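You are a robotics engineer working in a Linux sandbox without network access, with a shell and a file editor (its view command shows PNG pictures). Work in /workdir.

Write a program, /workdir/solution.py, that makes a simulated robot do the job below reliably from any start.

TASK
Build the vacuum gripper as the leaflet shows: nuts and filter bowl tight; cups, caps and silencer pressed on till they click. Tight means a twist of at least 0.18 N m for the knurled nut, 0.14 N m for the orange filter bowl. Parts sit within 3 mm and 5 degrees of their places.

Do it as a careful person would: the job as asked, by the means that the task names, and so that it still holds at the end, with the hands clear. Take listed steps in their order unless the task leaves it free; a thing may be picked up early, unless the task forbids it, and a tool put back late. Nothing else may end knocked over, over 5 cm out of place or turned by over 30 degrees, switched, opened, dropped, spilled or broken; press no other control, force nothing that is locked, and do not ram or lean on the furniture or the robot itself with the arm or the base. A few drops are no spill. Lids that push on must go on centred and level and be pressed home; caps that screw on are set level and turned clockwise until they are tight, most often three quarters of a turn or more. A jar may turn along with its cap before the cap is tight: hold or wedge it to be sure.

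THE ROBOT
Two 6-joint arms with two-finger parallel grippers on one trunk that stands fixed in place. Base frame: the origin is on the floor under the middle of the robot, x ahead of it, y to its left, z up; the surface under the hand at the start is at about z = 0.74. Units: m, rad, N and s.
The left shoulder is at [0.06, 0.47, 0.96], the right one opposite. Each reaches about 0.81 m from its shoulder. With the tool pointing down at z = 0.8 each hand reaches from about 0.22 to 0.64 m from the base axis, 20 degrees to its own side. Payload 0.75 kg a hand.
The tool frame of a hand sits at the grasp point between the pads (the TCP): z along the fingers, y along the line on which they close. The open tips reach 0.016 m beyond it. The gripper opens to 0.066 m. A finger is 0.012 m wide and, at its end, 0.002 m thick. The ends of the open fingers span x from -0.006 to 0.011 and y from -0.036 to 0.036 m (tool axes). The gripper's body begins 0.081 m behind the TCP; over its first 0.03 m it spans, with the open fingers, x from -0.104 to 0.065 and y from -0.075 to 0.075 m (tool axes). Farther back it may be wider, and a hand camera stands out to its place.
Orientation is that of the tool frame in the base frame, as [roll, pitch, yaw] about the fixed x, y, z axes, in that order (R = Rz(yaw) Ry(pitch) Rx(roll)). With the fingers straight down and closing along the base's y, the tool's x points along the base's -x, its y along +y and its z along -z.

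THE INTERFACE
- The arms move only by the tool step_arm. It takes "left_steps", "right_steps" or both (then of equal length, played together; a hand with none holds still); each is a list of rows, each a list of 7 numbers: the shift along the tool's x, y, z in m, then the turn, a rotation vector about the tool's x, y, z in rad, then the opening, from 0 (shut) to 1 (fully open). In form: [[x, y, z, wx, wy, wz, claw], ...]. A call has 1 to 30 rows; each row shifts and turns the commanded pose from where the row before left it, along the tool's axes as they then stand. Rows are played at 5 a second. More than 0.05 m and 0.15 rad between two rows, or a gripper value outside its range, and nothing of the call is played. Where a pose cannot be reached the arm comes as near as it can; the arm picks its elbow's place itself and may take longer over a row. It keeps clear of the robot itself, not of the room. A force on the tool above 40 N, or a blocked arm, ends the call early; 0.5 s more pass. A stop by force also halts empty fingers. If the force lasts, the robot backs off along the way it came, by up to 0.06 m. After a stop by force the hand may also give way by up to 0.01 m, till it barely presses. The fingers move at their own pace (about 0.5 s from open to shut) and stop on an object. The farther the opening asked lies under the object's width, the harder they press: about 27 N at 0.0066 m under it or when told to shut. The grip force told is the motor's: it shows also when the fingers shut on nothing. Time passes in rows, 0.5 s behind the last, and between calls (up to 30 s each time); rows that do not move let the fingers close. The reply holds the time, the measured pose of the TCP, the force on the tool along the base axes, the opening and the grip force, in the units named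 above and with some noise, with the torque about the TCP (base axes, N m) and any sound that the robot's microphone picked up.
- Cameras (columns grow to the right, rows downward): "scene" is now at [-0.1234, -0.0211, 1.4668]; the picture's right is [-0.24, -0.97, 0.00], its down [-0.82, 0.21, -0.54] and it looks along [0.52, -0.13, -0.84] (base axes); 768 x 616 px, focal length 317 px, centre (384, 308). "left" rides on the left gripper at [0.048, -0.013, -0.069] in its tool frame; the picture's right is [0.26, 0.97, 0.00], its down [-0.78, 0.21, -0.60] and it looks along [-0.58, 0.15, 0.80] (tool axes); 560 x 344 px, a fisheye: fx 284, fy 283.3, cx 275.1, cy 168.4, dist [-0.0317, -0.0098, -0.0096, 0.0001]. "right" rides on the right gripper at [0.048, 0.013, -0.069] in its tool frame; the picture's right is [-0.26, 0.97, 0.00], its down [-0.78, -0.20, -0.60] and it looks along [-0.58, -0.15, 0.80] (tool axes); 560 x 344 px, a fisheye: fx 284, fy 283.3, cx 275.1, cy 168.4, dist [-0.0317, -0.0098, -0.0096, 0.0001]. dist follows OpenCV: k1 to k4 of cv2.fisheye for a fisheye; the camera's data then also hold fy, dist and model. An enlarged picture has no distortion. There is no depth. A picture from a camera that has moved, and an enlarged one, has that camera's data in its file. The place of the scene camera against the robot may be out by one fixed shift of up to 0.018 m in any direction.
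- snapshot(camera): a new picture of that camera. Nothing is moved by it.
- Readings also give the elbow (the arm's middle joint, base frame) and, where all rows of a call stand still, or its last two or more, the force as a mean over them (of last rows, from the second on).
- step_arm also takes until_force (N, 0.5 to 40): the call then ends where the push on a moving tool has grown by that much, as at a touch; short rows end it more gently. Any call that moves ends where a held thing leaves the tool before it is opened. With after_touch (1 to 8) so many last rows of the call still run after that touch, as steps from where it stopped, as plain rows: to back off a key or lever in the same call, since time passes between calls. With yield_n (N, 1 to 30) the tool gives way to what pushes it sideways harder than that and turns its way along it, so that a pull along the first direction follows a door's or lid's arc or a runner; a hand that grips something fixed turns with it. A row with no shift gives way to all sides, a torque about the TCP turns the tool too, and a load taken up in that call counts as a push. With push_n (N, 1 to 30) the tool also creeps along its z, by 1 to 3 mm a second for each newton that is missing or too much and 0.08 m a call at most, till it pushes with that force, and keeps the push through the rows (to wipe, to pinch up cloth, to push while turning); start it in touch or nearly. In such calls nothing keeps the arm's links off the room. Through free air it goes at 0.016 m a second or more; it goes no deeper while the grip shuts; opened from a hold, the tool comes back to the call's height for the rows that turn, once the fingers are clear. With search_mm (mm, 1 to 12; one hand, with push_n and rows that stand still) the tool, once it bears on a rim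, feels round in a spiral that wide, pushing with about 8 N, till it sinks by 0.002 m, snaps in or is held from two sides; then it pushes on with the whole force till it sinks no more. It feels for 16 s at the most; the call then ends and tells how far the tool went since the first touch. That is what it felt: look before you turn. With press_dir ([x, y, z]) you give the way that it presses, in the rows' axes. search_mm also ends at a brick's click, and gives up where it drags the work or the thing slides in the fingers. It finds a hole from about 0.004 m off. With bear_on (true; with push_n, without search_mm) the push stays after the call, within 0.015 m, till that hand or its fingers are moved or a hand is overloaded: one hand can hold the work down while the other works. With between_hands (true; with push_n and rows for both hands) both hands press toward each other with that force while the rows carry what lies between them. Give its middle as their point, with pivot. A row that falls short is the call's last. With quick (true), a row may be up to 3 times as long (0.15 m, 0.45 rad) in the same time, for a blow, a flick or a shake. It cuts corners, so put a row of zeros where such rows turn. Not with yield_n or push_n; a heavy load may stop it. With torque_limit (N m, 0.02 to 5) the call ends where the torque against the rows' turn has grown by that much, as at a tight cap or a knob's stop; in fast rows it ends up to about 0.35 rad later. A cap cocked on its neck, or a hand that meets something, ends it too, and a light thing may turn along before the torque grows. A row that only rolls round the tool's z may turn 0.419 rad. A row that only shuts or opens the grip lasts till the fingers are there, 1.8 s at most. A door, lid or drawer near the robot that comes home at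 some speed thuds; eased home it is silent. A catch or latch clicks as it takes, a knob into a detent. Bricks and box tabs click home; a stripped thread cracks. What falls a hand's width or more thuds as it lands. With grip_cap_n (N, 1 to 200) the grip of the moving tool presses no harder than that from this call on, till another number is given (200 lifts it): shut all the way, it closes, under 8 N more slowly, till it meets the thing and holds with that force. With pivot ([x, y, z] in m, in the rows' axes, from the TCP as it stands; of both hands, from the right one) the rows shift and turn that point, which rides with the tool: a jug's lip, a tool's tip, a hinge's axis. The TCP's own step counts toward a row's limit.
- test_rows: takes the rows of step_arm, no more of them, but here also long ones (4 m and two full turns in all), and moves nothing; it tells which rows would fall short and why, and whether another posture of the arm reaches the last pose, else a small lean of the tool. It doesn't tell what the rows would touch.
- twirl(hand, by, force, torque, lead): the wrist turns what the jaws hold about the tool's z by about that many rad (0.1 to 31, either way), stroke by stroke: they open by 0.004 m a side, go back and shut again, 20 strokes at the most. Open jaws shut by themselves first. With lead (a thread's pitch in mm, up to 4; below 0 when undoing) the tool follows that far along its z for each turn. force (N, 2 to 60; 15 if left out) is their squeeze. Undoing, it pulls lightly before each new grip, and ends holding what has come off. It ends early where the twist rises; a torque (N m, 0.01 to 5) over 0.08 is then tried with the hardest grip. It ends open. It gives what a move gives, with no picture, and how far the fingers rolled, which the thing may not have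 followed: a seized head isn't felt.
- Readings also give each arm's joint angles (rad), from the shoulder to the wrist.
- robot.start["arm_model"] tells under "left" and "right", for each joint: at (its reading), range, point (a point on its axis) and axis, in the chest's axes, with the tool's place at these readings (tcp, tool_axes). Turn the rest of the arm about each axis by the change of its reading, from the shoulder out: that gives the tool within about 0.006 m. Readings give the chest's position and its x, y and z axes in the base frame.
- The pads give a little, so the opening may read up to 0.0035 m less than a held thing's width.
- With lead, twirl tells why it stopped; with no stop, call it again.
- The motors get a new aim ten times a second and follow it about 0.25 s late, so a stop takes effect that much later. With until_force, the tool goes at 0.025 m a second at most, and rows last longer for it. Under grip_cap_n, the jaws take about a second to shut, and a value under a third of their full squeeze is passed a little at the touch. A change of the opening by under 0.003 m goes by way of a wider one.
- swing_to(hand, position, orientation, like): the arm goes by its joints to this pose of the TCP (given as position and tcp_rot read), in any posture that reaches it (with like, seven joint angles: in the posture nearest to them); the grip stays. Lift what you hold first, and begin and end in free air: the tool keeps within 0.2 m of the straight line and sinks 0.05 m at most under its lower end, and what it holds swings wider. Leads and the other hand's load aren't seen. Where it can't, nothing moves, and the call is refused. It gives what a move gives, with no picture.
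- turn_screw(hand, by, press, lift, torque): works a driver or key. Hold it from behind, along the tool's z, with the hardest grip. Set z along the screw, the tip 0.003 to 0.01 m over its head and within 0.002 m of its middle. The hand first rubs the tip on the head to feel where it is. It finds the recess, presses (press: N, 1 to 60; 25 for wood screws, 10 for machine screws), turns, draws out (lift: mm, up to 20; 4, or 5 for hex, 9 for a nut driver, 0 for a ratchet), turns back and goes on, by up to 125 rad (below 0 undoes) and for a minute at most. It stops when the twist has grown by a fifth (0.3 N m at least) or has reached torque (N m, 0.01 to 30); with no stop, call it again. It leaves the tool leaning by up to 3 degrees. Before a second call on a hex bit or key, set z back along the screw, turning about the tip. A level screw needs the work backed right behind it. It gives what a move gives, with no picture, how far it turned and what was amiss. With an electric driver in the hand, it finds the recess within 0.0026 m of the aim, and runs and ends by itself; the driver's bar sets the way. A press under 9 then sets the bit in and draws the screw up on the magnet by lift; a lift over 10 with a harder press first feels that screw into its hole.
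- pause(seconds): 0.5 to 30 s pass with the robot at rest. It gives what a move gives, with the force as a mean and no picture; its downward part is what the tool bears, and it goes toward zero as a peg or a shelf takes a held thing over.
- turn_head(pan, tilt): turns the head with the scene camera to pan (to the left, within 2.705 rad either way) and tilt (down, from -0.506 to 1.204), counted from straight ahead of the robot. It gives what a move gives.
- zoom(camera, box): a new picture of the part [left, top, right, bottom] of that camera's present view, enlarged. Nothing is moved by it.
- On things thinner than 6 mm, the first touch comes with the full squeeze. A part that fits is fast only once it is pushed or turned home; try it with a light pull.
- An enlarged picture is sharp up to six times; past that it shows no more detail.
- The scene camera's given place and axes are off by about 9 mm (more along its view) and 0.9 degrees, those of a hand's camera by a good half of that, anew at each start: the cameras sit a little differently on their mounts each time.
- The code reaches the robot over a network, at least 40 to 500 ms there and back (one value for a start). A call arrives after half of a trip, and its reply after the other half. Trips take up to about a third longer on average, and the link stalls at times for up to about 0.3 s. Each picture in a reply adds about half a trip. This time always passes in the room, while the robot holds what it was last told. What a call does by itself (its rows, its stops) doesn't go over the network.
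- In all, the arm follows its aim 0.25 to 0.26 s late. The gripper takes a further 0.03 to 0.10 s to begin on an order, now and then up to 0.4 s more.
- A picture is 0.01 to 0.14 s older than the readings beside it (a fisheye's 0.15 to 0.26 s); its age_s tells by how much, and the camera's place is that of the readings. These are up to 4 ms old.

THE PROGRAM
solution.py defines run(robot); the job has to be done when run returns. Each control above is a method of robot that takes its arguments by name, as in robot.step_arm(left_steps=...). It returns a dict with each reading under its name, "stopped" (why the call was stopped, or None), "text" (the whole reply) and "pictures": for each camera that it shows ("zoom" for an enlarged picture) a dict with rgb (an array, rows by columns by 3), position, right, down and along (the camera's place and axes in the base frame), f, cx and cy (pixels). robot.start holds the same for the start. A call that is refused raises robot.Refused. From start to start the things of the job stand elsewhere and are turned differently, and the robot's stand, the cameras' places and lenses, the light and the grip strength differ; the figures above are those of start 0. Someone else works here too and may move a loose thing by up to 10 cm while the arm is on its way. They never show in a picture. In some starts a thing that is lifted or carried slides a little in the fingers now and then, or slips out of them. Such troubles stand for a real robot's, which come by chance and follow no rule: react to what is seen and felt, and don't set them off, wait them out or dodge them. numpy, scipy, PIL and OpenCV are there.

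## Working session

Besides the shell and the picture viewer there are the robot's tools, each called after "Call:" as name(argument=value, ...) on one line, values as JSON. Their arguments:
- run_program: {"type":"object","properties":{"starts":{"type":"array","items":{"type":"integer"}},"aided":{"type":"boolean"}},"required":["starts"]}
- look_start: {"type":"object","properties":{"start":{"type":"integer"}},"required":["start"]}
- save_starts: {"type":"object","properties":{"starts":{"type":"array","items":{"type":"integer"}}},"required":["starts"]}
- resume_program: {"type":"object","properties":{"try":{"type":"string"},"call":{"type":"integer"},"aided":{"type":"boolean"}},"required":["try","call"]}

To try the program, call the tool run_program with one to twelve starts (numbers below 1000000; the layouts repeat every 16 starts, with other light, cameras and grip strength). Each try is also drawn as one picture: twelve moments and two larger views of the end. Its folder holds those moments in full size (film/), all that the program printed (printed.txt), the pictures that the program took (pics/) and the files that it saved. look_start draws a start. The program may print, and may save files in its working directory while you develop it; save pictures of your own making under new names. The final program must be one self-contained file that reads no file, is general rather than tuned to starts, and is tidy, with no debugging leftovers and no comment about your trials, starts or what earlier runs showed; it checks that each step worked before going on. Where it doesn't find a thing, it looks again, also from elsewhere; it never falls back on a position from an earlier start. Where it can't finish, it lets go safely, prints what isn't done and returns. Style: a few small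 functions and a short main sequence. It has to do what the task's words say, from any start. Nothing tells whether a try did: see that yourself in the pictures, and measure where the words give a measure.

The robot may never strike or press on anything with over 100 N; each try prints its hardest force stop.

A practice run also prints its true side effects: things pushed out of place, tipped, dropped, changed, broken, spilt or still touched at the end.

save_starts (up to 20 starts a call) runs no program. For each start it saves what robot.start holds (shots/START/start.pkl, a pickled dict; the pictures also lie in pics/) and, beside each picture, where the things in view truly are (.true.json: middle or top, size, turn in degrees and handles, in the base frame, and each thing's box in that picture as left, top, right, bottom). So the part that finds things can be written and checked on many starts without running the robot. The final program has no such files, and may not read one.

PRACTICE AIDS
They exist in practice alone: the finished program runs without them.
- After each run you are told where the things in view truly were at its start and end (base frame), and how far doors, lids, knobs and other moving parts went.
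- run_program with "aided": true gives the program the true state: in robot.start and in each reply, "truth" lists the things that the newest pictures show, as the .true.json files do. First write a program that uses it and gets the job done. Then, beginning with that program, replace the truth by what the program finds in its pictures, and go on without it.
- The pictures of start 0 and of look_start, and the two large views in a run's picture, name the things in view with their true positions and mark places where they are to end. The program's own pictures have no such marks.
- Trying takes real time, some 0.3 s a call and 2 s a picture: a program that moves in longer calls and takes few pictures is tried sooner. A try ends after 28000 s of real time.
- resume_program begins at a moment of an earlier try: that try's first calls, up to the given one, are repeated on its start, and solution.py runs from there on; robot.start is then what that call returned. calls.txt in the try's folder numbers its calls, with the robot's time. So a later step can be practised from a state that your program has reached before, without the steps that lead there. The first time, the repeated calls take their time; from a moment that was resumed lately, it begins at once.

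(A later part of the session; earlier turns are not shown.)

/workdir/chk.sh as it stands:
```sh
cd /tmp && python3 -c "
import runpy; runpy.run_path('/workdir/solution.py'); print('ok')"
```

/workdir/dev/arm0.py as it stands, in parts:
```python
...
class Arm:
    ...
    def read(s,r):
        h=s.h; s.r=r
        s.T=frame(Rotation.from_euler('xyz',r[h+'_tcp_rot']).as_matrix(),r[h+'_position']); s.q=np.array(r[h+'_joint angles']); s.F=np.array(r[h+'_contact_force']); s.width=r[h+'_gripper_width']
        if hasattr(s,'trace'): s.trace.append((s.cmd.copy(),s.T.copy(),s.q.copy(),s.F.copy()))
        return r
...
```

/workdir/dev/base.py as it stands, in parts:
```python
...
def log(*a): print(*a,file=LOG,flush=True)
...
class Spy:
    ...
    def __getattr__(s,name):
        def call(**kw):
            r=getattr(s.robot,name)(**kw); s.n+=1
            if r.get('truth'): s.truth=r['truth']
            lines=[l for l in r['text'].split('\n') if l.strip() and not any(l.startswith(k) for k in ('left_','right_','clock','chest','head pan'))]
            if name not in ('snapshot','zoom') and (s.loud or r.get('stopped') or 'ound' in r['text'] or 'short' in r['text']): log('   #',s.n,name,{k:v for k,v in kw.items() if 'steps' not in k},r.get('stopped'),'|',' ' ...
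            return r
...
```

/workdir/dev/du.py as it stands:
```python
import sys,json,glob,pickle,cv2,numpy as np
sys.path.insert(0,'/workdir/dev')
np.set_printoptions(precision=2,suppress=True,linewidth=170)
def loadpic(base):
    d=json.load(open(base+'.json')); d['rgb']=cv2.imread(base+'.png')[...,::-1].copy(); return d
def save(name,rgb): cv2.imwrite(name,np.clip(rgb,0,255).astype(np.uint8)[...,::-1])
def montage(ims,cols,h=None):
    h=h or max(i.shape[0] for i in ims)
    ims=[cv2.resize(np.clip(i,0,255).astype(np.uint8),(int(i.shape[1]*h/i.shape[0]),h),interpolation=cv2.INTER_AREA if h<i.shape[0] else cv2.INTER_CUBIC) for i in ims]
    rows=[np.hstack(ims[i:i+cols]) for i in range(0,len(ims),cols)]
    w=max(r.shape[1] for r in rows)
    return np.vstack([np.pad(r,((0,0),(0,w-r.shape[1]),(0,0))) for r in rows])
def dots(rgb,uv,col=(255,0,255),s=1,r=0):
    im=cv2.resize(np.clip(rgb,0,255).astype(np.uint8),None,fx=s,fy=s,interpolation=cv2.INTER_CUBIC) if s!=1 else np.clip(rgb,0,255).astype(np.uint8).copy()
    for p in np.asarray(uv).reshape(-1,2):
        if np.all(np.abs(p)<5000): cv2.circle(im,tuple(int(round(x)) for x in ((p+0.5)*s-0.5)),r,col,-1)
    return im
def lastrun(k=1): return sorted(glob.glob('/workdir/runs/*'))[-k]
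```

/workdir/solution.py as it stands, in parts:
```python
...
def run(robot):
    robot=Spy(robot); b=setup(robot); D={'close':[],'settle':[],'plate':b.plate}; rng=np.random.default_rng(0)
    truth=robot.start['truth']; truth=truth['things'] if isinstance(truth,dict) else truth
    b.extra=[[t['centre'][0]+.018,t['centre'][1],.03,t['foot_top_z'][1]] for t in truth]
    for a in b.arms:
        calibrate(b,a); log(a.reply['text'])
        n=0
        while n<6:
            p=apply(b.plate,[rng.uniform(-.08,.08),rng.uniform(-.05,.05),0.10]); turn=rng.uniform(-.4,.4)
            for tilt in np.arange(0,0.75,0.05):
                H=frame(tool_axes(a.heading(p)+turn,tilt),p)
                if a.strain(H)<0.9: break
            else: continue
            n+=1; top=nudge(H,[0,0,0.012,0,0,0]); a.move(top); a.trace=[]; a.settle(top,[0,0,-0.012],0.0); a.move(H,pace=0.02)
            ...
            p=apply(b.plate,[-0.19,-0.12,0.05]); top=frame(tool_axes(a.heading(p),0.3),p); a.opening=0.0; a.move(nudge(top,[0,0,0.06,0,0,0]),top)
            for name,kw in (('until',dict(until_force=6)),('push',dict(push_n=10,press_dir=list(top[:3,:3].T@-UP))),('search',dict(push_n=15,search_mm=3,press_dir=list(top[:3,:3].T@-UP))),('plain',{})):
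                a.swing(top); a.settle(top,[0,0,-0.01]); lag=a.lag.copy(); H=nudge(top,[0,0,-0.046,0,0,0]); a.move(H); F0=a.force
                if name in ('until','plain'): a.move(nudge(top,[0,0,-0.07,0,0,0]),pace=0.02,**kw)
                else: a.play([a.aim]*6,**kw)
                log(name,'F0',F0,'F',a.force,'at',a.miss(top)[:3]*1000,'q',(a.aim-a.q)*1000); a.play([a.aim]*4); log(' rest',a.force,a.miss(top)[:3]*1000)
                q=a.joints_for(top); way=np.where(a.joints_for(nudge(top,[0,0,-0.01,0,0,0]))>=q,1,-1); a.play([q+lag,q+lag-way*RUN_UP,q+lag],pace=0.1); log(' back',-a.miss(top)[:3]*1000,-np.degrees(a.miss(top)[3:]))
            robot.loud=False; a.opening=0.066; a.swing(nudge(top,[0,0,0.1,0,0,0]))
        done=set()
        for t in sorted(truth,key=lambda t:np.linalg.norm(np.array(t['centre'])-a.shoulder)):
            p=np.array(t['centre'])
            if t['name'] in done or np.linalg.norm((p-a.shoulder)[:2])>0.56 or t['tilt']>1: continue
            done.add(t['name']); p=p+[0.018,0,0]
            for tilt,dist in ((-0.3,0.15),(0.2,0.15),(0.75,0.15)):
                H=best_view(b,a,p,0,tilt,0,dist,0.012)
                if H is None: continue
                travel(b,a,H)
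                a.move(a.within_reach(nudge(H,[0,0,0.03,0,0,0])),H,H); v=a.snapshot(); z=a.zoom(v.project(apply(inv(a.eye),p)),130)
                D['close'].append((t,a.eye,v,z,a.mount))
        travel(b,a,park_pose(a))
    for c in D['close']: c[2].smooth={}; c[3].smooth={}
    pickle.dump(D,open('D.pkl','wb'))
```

Call:
run_program(starts=[12], aided=true)

```text
start 12: the program crashed; ended at 150 s after 95 calls; force stops 1, the hardest at 47 N; side effects: gripper board is still touched; picture: runs/013_start12/film.png
truly, at the start (base frame, m): blue spacer middle [0.592, -0.152, 0.756], turned 124.0 degrees; blue spacer middle [0.313, 0.161, 0.756], turned 95.0 degrees; blue spacer middle [0.356, -0.112, 0.756], turned 79.0 degrees; blue spacer middle [0.326, 0.28, 0.756], turned 164.0 degrees; filter cartridge middle [0.475, 0.278, 0.761], turned -18.0 degrees; knurled nut middle [0.308, 0.213, 0.754], turned 45.0 degrees; suction cup middle [0.398, -0.397, 0.761], turned -132.0 degrees; knurled nut middle [0.61, 0.203, 0.748], turned -107.0 degrees; suction cup middle [0.523, -0.269, 0.761], turned 109.0 degrees; knurled nut middle [0.48, 0.143, 0.754], turned -59.0 degrees; suction cup middle [0.52, 0.089, 0.761], turned 10.0 degrees; knurled nut middle [0.47, 0.319, 0.754], turned 150.0 degrees; suction cup middle [0.411, -0.326, 0.761], turned -132.0 degrees; red blanking cap middle [0.374, -0.161, 0.756], turned 63.0 degrees; orange filter bowl middle [0.349, -0.001, 0.764], turned -68.0 degrees; bronze silencer middle [0.356, -0.307, 0.766], turned -54.0 degrees
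truly, at the end (base frame, m): blue spacer middle [0.592, -0.152, 0.756], turned 124.0 degrees; blue spacer middle [0.313, 0.161, 0.756], turned 95.0 degrees; blue spacer middle [0.356, -0.112, 0.756], turned 79.0 degrees; blue spacer middle [0.326, 0.28, 0.756], turned 164.0 degrees; knurled nut middle [0.308, 0.213, 0.754], turned 45.0 degrees; suction cup middle [0.398, -0.397, 0.761], turned -132.0 degrees; knurled nut middle [0.61, 0.203, 0.748], turned -107.0 degrees; suction cup middle [0.523, -0.269, 0.761], turned 109.0 degrees; suction cup middle [0.52, 0.089, 0.761], turned 10.0 degrees; knurled nut middle [0.47, 0.319, 0.754], turned 150.0 degrees; suction cup middle [0.411, -0.326, 0.761], turned -132.0 degrees; red blanking cap middle [0.609, -0.219, 0.748], turned -60.0 degrees; red blanking cap middle [0.374, -0.161, 0.756], turned 63.0 degrees; orange filter bowl middle [0.349, -0.001, 0.764], turned -68.0 degrees; bronze silencer middle [0.356, -0.307, 0.766], turned -54.0 degrees; gripper kit board middle [0.44, -0.07, 0.749], turned -90.0 degrees
Traceback (most recent call last):
  File "solution.py", line 24, in run
    if name in ('until','plain'): a.move(nudge(top,[0,0,-0.07,0,0,0]),pace=0.02,**kw)
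                                  ~~~~~~^^^^^^^^^^^^^^^^^^^^^^^^^^^^^^^^^^^^^^^^^^^^^
  File "/workdir/dev/arm.py", line 156, in move
    raise Trouble("the arm was held up")
arm.Trouble: the arm was held up
```

```bash
cd /workdir; cat runs/013_start12/log.txt | cut -c1-420
```

```text
fingers 1.0 [ 48.64 -11.48 -70.81]
fingers 0.98676914 [ 42.07  11.5  -66.67]
plate 0.85295343 [ 0.51 -0.07  0.78]
 plate view 0.79 [22.59 -2.11 -1.87] [-0.81  1.42  3.38] sd [0.12 0.18 0.48]
 plate view 0.82 [ 0.23  0.46 -0.58] [-0.05  0.04  0.12] sd [0.12 0.14 0.37]
 plate view 0.78 [ 0.98  0.54 -0.06] [ 0.19  0.02 -0.04] sd [0.11 0.13 0.37]
 plate view 0.8 [ 0.25  0.02 -0.19] [ 0.06  0.19 -0.07] sd [0.09 0.11 0.27]
 plate view 0.84 [-0.5  -0.57  0.17] [ 0.02  0.07 -0.01] sd [0.09 0.1  0.23]
 plate view 0.83 [ 0.22 -0.44  0.07] [-0.04  0.08 -0.05] sd [0.09 0.09 0.29]
cal [ 23.38  -2.02  -2.1    2.49  -1.04  11.83   5.51   2.75  -5.07 -18.21   4.95 -36.42   3.49  -0.05  -0.73  -1.38   1.47  -2.65]
clock: 26.9
left_position: [0.4448, -0.0081, 0.8381]
left_tcp_rot: [3.108, 0.479, 1.978]
left_contact_force: [11.8, -13.9, -4.1]
left_ft_torque: [0.22, 0.07, -0.07]
left_gripper_width: 0.0661
left_finger_force: 0.1
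left_joint angles: [0.859, 0.757, 0.0, 1.232, 0.169, 0.691, -0.405]
left_elbow: [0.2231, 0.281, 1.1369]
right_position: [0.3017, -0.5807, 1.0146]
right_tcp_rot: [-3.142, -0.016, 2.738]
right_contact_force: [3.9, -1.3, 0.0]
right_ft_torque: [0.03, 0.1, 0.0]
right_gripper_width: 0.0399
right_finger_force: 0.0
right_joint angles: [-0.429, -0.284, 0.0, 2.023, -0.002, 1.419, -0.026]
right_elbow: [0.036, -0.4591, 1.2652]
left joints allow a turn about the tool's z of: [2.618, -3.491]
chest position: [0.0, -0.0, 0.9599]
chest axes: [[1.0, 0.0, 0.0], [0.0, 1.0, 0.0], [0.0, 0.0, 1.0]]
head pan, tilt: [0.0, 0.902]
settle 0.7 [-6.3  0.9 -4. ] [ 0.3 -1.8  4.4] [ 0.9 -0.3 -5.8] [-0.8  0.1  0.3] -> [-0.1 -0.6  1.4] [ 0.1  0.1 -0.1] lag [ -2.  -4. -10.  -3.   2.  -2.]
settle 0.45 [-0.8  1.4 -0.2] [ 0.7 -0.8  1.5] [ 0.8 -0.3  1.5] [1.3 0.5 2.2] -> [ 1.   2.4 -2.1] [0.2 0.3 0.4] lag [  1. -10. -12.  -3.   2.   5.]
 plate view 0.84 [-0.23  0.44  0.35] [0.07 0.01 0.05] sd [0.14 0.27 0.48]
settle 0.5 [-1.3  0.7 -5. ] [-0.8 -1.3  0.8] [ 0.9  0.5 -1.5] [0.4 0.4 0.1] -> [ 0.8 -1.5  3.6] [-0.6 -0.3 -0.2] lag [-2. -5. -6.  6. -1. -7.]
settle 0.5 [-0.2 -1.2  0.7] [-1.2 -0.5  0.7] [0.7 0.2 0.9] [-0.3  1.   0.7] -> [ 0.7  0.7 -2.5] [ 0.1 -0.1  0.3] lag [ -2. -14.   4.  -4.  -7.   1.]
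 plate view 0.78 [-0.45  0.06 -0.11] [-0.01 -0.2   0.1 ] sd [0.1  0.16 0.29]
settle 0.4 [0.2 0.  2.6] [ 0.7  0.2 -6.1] [0.5 0.1 2. ] [ 0.5 -1.6  3.4] -> [-1.8  1.5 -1.7] [ 0.2  0.4 -0.1] lag [ -3. -11.  -6.   5.  -9.  -4.]
settle 0.7 [ 0.2  1.6 -2.2] [-0.3 -0.3 -1.6] [-0.7  0.9  2.6] [ 2.2 -1.   0.3] -> [1.2 0.3 0.6] [-0.1 -0.   0.1] lag [-1. -8. -9.  6. -5. -4.]
 plate view 0.86 [ 0.44  0.32 -0.13] [-0.07  0.07 -0.03] sd [0.21 0.17 0.25]
   # 62 step_arm {} None | left joints allow a turn about the tool's z of: [2.967, -2.967]
   # 63 swing_to {'hand': 'left', 'position': [0.3705119965077094, 0.11183119813702269, 0.8234474029104686], 'like': [0.8603591186201367, 0.437059208369722, 0.0, 1.836454341901574, -0.017905838905699488, 0.5405579114253002, -0.03845594495664956], 'orientation': [3.1141287705508542, 0.3264603980938843, 2.2243520707011593]} None | 
   # 64 step_arm {} None | left joints allow a turn about the tool's z of: [2.967, -2.967]
   # 65 step_arm {} None | left joints allow a turn about the tool's z of: [2.967, -2.967]
   # 66 step_arm {} None | left joints allow a turn about the tool's z of: [2.967, -3.142]
   # 67 step_arm {} None | left joints allow a turn about the tool's z of: [2.967, -3.142]
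   # 68 step_arm {} None | left joints allow a turn about the tool's z of: [2.967, -3.142]
   # 69 step_arm {'until_force': 6} stopped in row 3 (left hand): the force on the tool changed by as much as was asked; the commanded pose now lies on the row's line, as far along as the tool got | left joints allow a turn about the tool's z of: [2.967, -3.142] stopped in row 3 (left hand): the force on the tool changed by as much as was asked; the commanded pose now lies on the row's line, as far along as the tool 
until F0 [ 1.1 -0.8  3.7] F [0.5 0.3 0.1] at [ 1.42  0.44 49.92] q [ -0.31  50.37  -7.62  -2.36 -49.49   6.32]
   # 70 step_arm {} None | left joints allow a turn about the tool's z of: [2.967, -3.142]
 rest [ 0.5 -0.7 -0.8] [ 1.75 -0.05 49.9 ]
   # 71 step_arm {} None | left joints allow a turn about the tool's z of: [2.967, -2.967]
 back [-1.68 -1.8  26.41] [ 0.15 -0.14 -0.14]
   # 72 swing_to {'hand': 'left', 'position': [0.3666190937103943, 0.11371956338846761, 0.8179414233179456], 'like': [0.8624406233196237, 0.4440181434330961, 0.0, 1.843955206014154, -0.010681402487982659, 0.5411201638777141, -0.04575589041538957], 'orientation': [3.118378011857695, 0.31159119779944233, 2.221389621287792]} None | 
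   # 73 step_arm {} None | left joints allow a turn about the tool's z of: [2.967, -2.967]
   # 74 step_arm {} None | left joints allow a turn about the tool's z of: [2.967, -3.142]
   # 75 step_arm {} None | left joints allow a turn about the tool's z of: [2.967, -2.967]
   # 76 step_arm {} None | left joints allow a turn about the tool's z of: [2.967, -2.967]
   # 77 step_arm {} None | left joints allow a turn about the tool's z of: [2.967, -3.142]
   # 78 step_arm {'push_n': 10, 'press_dir': [np.float64(0.2955202066613395), np.float64(0.0), np.float64(0.9553364891256059)]} None | left joints allow a turn about the tool's z of: [2.967, -3.142]
push F0 [ 0.9 -0.2  4.5] F [-2.3  2.1  6.7] at [-0.29  0.7  50.02] q [ -3.32 -15.47  -2.36  -2.81   8.14   0.74]
   # 79 step_arm {} None | left joints allow a turn about the tool's z of: [2.967, -3.142]
 rest [-1.2  1.6  6.4] [-0.19  0.7  50.02]
   # 80 step_arm {} None | left joints allow a turn about the tool's z of: [2.967, -3.142]
 back [-0.04 -0.35 -4.1 ] [-0.22 -0.31  0.06]
   # 81 swing_to {'hand': 'left', 'position': [0.36698679351555463, 0.11251937674658208, 0.8200776413294272], 'like': [0.8634419213863506, 0.4412353350868563, 0.0, 1.8403909945667802, -0.010336816805680946, 0.544381032420293, -0.04506272050891073], 'orientation': [3.118666662953089, 0.31470207418802865, 2.221388118423742]} None | 
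   # 82 step_arm {} None | left joints allow a turn about the tool's z of: [2.967, -2.967]
   # 83 step_arm {} None | left joints allow a turn about the tool's z of: [2.967, -3.142]
   # 84 step_arm {} None | left joints allow a turn about the tool's z of: [2.967, -2.967]
   # 85 step_arm {} None | left joints allow a turn about the tool's z of: [2.967, -3.142]
   # 86 step_arm {} None | left joints allow a turn about the tool's z of: [2.967, -3.142]
   # 87 step_arm {'push_n': 15, 'search_mm': 3, 'press_dir': [np.float64(0.2955202066613395), np.float64(0.0), np.float64(0.9553364891256059)]} None | left joints allow a turn about the tool's z of: [2.967, -3.142] the left tool went since the first touch: [-0.0004, 0.0001, 0.0001]
search F0 [ 0.6 -0.5  4.6] F [ 2.5 -4.  16.6] at [ 0.72 -0.16 50.16] q [ -7.03  -5.32 -32.82  11.25  68.24 -19.63]
   # 88 step_arm {} None | left joints allow a turn about the tool's z of: [2.967, -3.142]
 rest [ 3.6 -3.6 15.5] [ 0.72 -0.16 50.17]
   # 89 step_arm {} None | left joints allow a turn about the tool's z of: [2.967, -3.142]
 back [ -4.21  10.53 -15.26] [-0.04  0.09  0.13]
   # 90 swing_to {'hand': 'left', 'position': [0.3649873416066748, 0.1133417238547223, 0.8191872947570463], 'like': [0.8657201703172845, 0.43902814137932, 0.0, 1.8477648885911182, -0.011205100093473586, 0.5411549923675412, -0.03928851414788714], 'orientation': [3.1199848800264163, 0.3128583861056331, 2.224413073977796]} None | 
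   # 91 step_arm {} None | left joints allow a turn about the tool's z of: [2.967, -2.967]
   # 92 step_arm {} None | left joints allow a turn about the tool's z of: [2.967, -3.142]
   # 93 step_arm {} None | left joints allow a turn about the tool's z of: [2.967, -3.142]
   # 94 step_arm {} None | left joints allow a turn about the tool's z of: [2.967, -3.142]
   # 95 step_arm {} stopped in row 6 (left hand): the force on the tool passed its limit at 47 N (the readings are from after the stop); the commanded pose is now the measured one | left joints allow a turn about the tool's z of: [2.967, -3.142] stops so far: 1, the hardest at 47 N stopped in row 6 (left hand): the force on the tool passed its limit at 47 N (the readings are from after the stop); the commanded pose i
```

```bash
cd /workdir
python3 - <<'E'
s=open('/workdir/solution.py').read()
i=s.index("        n=0\n"); j=s.index("        done=set()")
s=s[:i]+s[j:]
s=s.replace("; log(a.reply['text'])","").replace("((-0.3,0.15),(0.2,0.15),(0.75,0.15))","((-0.3,0.14),(0.25,0.14),(0.8,0.15))").replace(">0.56",">0.6")
open('/workdir/solution.py','w').write(s)
s=open('/workdir/dev/base.py').read()
s=s.replace("('left_','right_','clock','chest','head pan')","('left_','right_','clock','chest','head pan','left joints','right joints','stopped in')").replace("{k:v for k,v in kw.items() if 'steps' not in k}","{k:v for k,v in kw.items() if not isinstance(v,list) and k!='hand'}").replace("r.get('stopped'),'|'","(r.get('stopped') or '')[:110],'|'")
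open('/workdir/dev/base.py','w').write(s)
E
sh chk.sh
```

```text
ok
```

Call:
run_program(starts=[12], aided=true)

```text
start 12: the program crashed; ended at 41 s after 35 calls; force stops 0; side effects: none; picture: runs/014_start12/film.png
truly, at the start (base frame, m): blue spacer middle [0.592, -0.152, 0.756], turned 124.0 degrees; blue spacer middle [0.313, 0.161, 0.756], turned 95.0 degrees; blue spacer middle [0.356, -0.112, 0.756], turned 79.0 degrees; blue spacer middle [0.326, 0.28, 0.756], turned 164.0 degrees; filter cartridge middle [0.475, 0.278, 0.761], turned -18.0 degrees; knurled nut middle [0.308, 0.213, 0.754], turned 45.0 degrees; suction cup middle [0.398, -0.397, 0.761], turned -132.0 degrees; knurled nut middle [0.61, 0.203, 0.748], turned -107.0 degrees; suction cup middle [0.523, -0.269, 0.761], turned 109.0 degrees; knurled nut middle [0.48, 0.143, 0.754], turned -59.0 degrees; suction cup middle [0.52, 0.089, 0.761], turned 10.0 degrees; knurled nut middle [0.47, 0.319, 0.754], turned 150.0 degrees; suction cup middle [0.411, -0.326, 0.761], turned -132.0 degrees; red blanking cap middle [0.374, -0.161, 0.756], turned 63.0 degrees; orange filter bowl middle [0.349, -0.001, 0.764], turned -68.0 degrees; bronze silencer middle [0.356, -0.307, 0.766], turned -54.0 degrees
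truly, at the end (base frame, m): blue spacer middle [0.592, -0.152, 0.756], turned 124.0 degrees; blue spacer middle [0.313, 0.161, 0.756], turned 95.0 degrees; blue spacer middle [0.356, -0.112, 0.756], turned 79.0 degrees; blue spacer middle [0.326, 0.28, 0.756], turned 164.0 degrees; filter cartridge middle [0.475, 0.278, 0.761], turned -18.0 degrees; knurled nut middle [0.308, 0.213, 0.754], turned 45.0 degrees; suction cup middle [0.398, -0.397, 0.761], turned -132.0 degrees; knurled nut middle [0.61, 0.203, 0.748], turned -107.0 degrees; suction cup middle [0.523, -0.269, 0.761], turned 109.0 degrees; knurled nut middle [0.48, 0.143, 0.754], turned -59.0 degrees; suction cup middle [0.52, 0.089, 0.761], turned 10.0 degrees; knurled nut middle [0.47, 0.319, 0.754], turned 150.0 degrees; suction cup middle [0.411, -0.326, 0.761], turned -132.0 degrees; red blanking cap middle [0.609, -0.219, 0.748], turned -60.0 degrees; red blanking cap middle [0.374, -0.161, 0.756], turned 63.0 degrees; orange filter bowl middle [0.349, -0.001, 0.764], turned -68.0 degrees
Traceback (most recent call last):
  File "solution.py", line 18, in run
    a.move(a.within_reach(nudge(H,[0,0,0.03,0,0,0])),H,H); v=a.snapshot(); z=a.zoom(v.project(apply(inv(a.eye),p)),130)
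    ~~~~~~^^^^^^^^^^^^^^^^^^^^^^^^^^^^^^^^^^^^^^^^^^^^^^^
  File "/workdir/dev/arm.py", line 156, in move
    raise Trouble("the arm was held up")
arm.Trouble: the arm was held up
```

```bash
cd /workdir; tail -8 runs/014_start12/log.txt | cut -c1-220; python3 - <<'E'
import sys; sys.path.insert(0,'dev')
from du import *
from geo import *
D=pickle.load(open('runs/014_start12/D.pkl','rb')); print([c[0]['name'] for c in D['close']])
save('/tmp/a.png',montage([(c[3].rgb/255)**.8*255 for c in D['close']],6,320))
E
```

```text
 plate view 0.8 [22.47 -1.72 -1.2 ] [-0.73  1.46  3.4 ] sd [0.12 0.18 0.48]
 plate view 0.82 [-0.87 -1.01 -1.39] [-0.19  0.13 -0.06] sd [0.11 0.12 0.35]
 plate view 0.78 [ 0.48 -0.38 -0.81] [ 0.    0.18 -0.24] sd [0.11 0.13 0.38]
 plate view 0.8 [0.82 0.28 0.14] [-0.13  0.28 -0.09] sd [0.09 0.11 0.27]
 plate view 0.85 [0.41 0.13 0.25] [0.19 0.07 0.01] sd [0.09 0.1  0.23]
 plate view 0.84 [ 0.35 -0.57 -0.02] [-0.01  0.16  0.07] sd [0.09 0.1  0.29]
cal [ 22.41  -2.12  -2.56   1.21   2.79  14.15   5.59   4.1   -3.73 -14.82  -1.07 -35.87   3.46  -0.23  -1.87  -1.29   3.41  -2.49]
   # 35 step_arm {}  | left hand out of reach, approached as far as the arm can: row 1 (row 1: the arm can't take that pose from this posture; short by 0.01 m and 0.0 rad)Traceback (most recent call last):
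  File "<stdin>", line 4, in <module>
FileNotFoundError: [Errno 2] No such file or directory: 'runs/014_start12/D.pkl'
```

View /tmp/a.png

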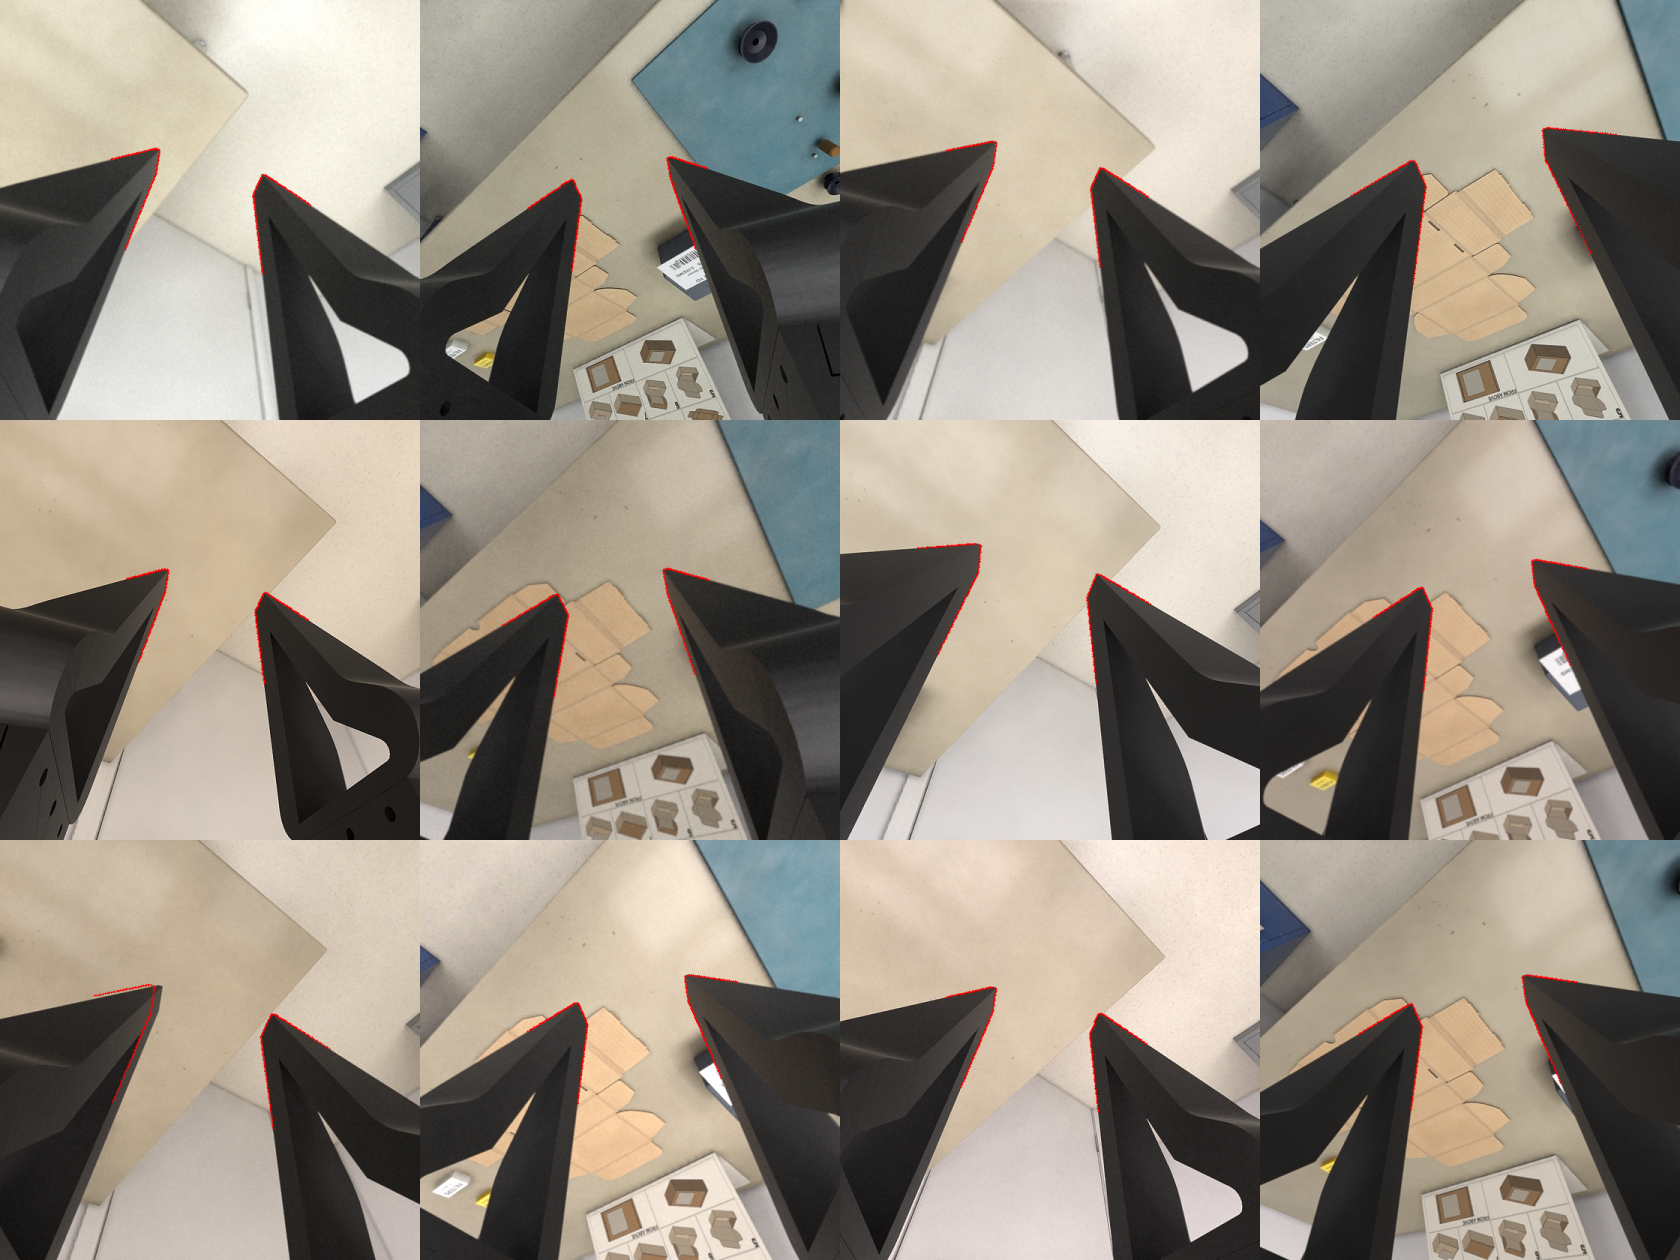

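```bash
cd /workdir && ls && wc -l dev/*.py && cat chk.sh && cat solution.py
```

```text
chk.sh
dev
pics
runs
shots
solution.py
start0
  188 dev/arm.py
   46 dev/arm0.py
   38 dev/ba.py
   36 dev/ba_finger.py
   38 dev/ba_finger2.py
   63 dev/ba_plate.py
   53 dev/base.py
   38 dev/bench.py
   18 dev/du.py
   73 dev/fit.py
  217 dev/geo.py
   19 dev/kin.py
   76 dev/model.py
  105 dev/sight.py
 1008 total
cd /tmp && python3 -c "
import runpy; runpy.run_path('/workdir/solution.py'); print('ok')"
import sys; sys.path.insert(0,'/workdir/dev')
from base import *
def run(robot):
    robot=Spy(robot); b=setup(robot); D={'close':[],'settle':[],'plate':b.plate}; rng=np.random.default_rng(0)
    truth=robot.start['truth']; truth=truth['things'] if isinstance(truth,dict) else truth
    b.extra=[[t['centre'][0]+.018,t['centre'][1],.03,t['foot_top_z'][1]] for t in truth]
    for a in b.arms:
        calibrate(b,a)
        done=set()
        for t in sorted(truth,key=lambda t:np.linalg.norm(np.array(t['centre'])-a.shoulder)):
            p=np.array(t['centre'])
            if t['name'] in done or np.linalg.norm((p-a.shoulder)[:2])>0.6 or t['tilt']>1: continue
            done.add(t['name']); p=p+[0.018,0,0]
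            for tilt,dist in ((-0.3,0.14),(0.25,0.14),(0.8,0.15)):
                H=best_view(b,a,p,0,tilt,0,dist,0.012)
                if H is None: continue
                travel(b,a,H)
                a.move(a.within_reach(nudge(H,[0,0,0.03,0,0,0])),H,H); v=a.snapshot(); z=a.zoom(v.project(apply(inv(a.eye),p)),130)
                D['close'].append((t,a.eye,v,z,a.mount))
        travel(b,a,park_pose(a))
    for c in D['close']: c[2].smooth={}; c[3].smooth={}
    pickle.dump(D,open('D.pkl','wb'))
```

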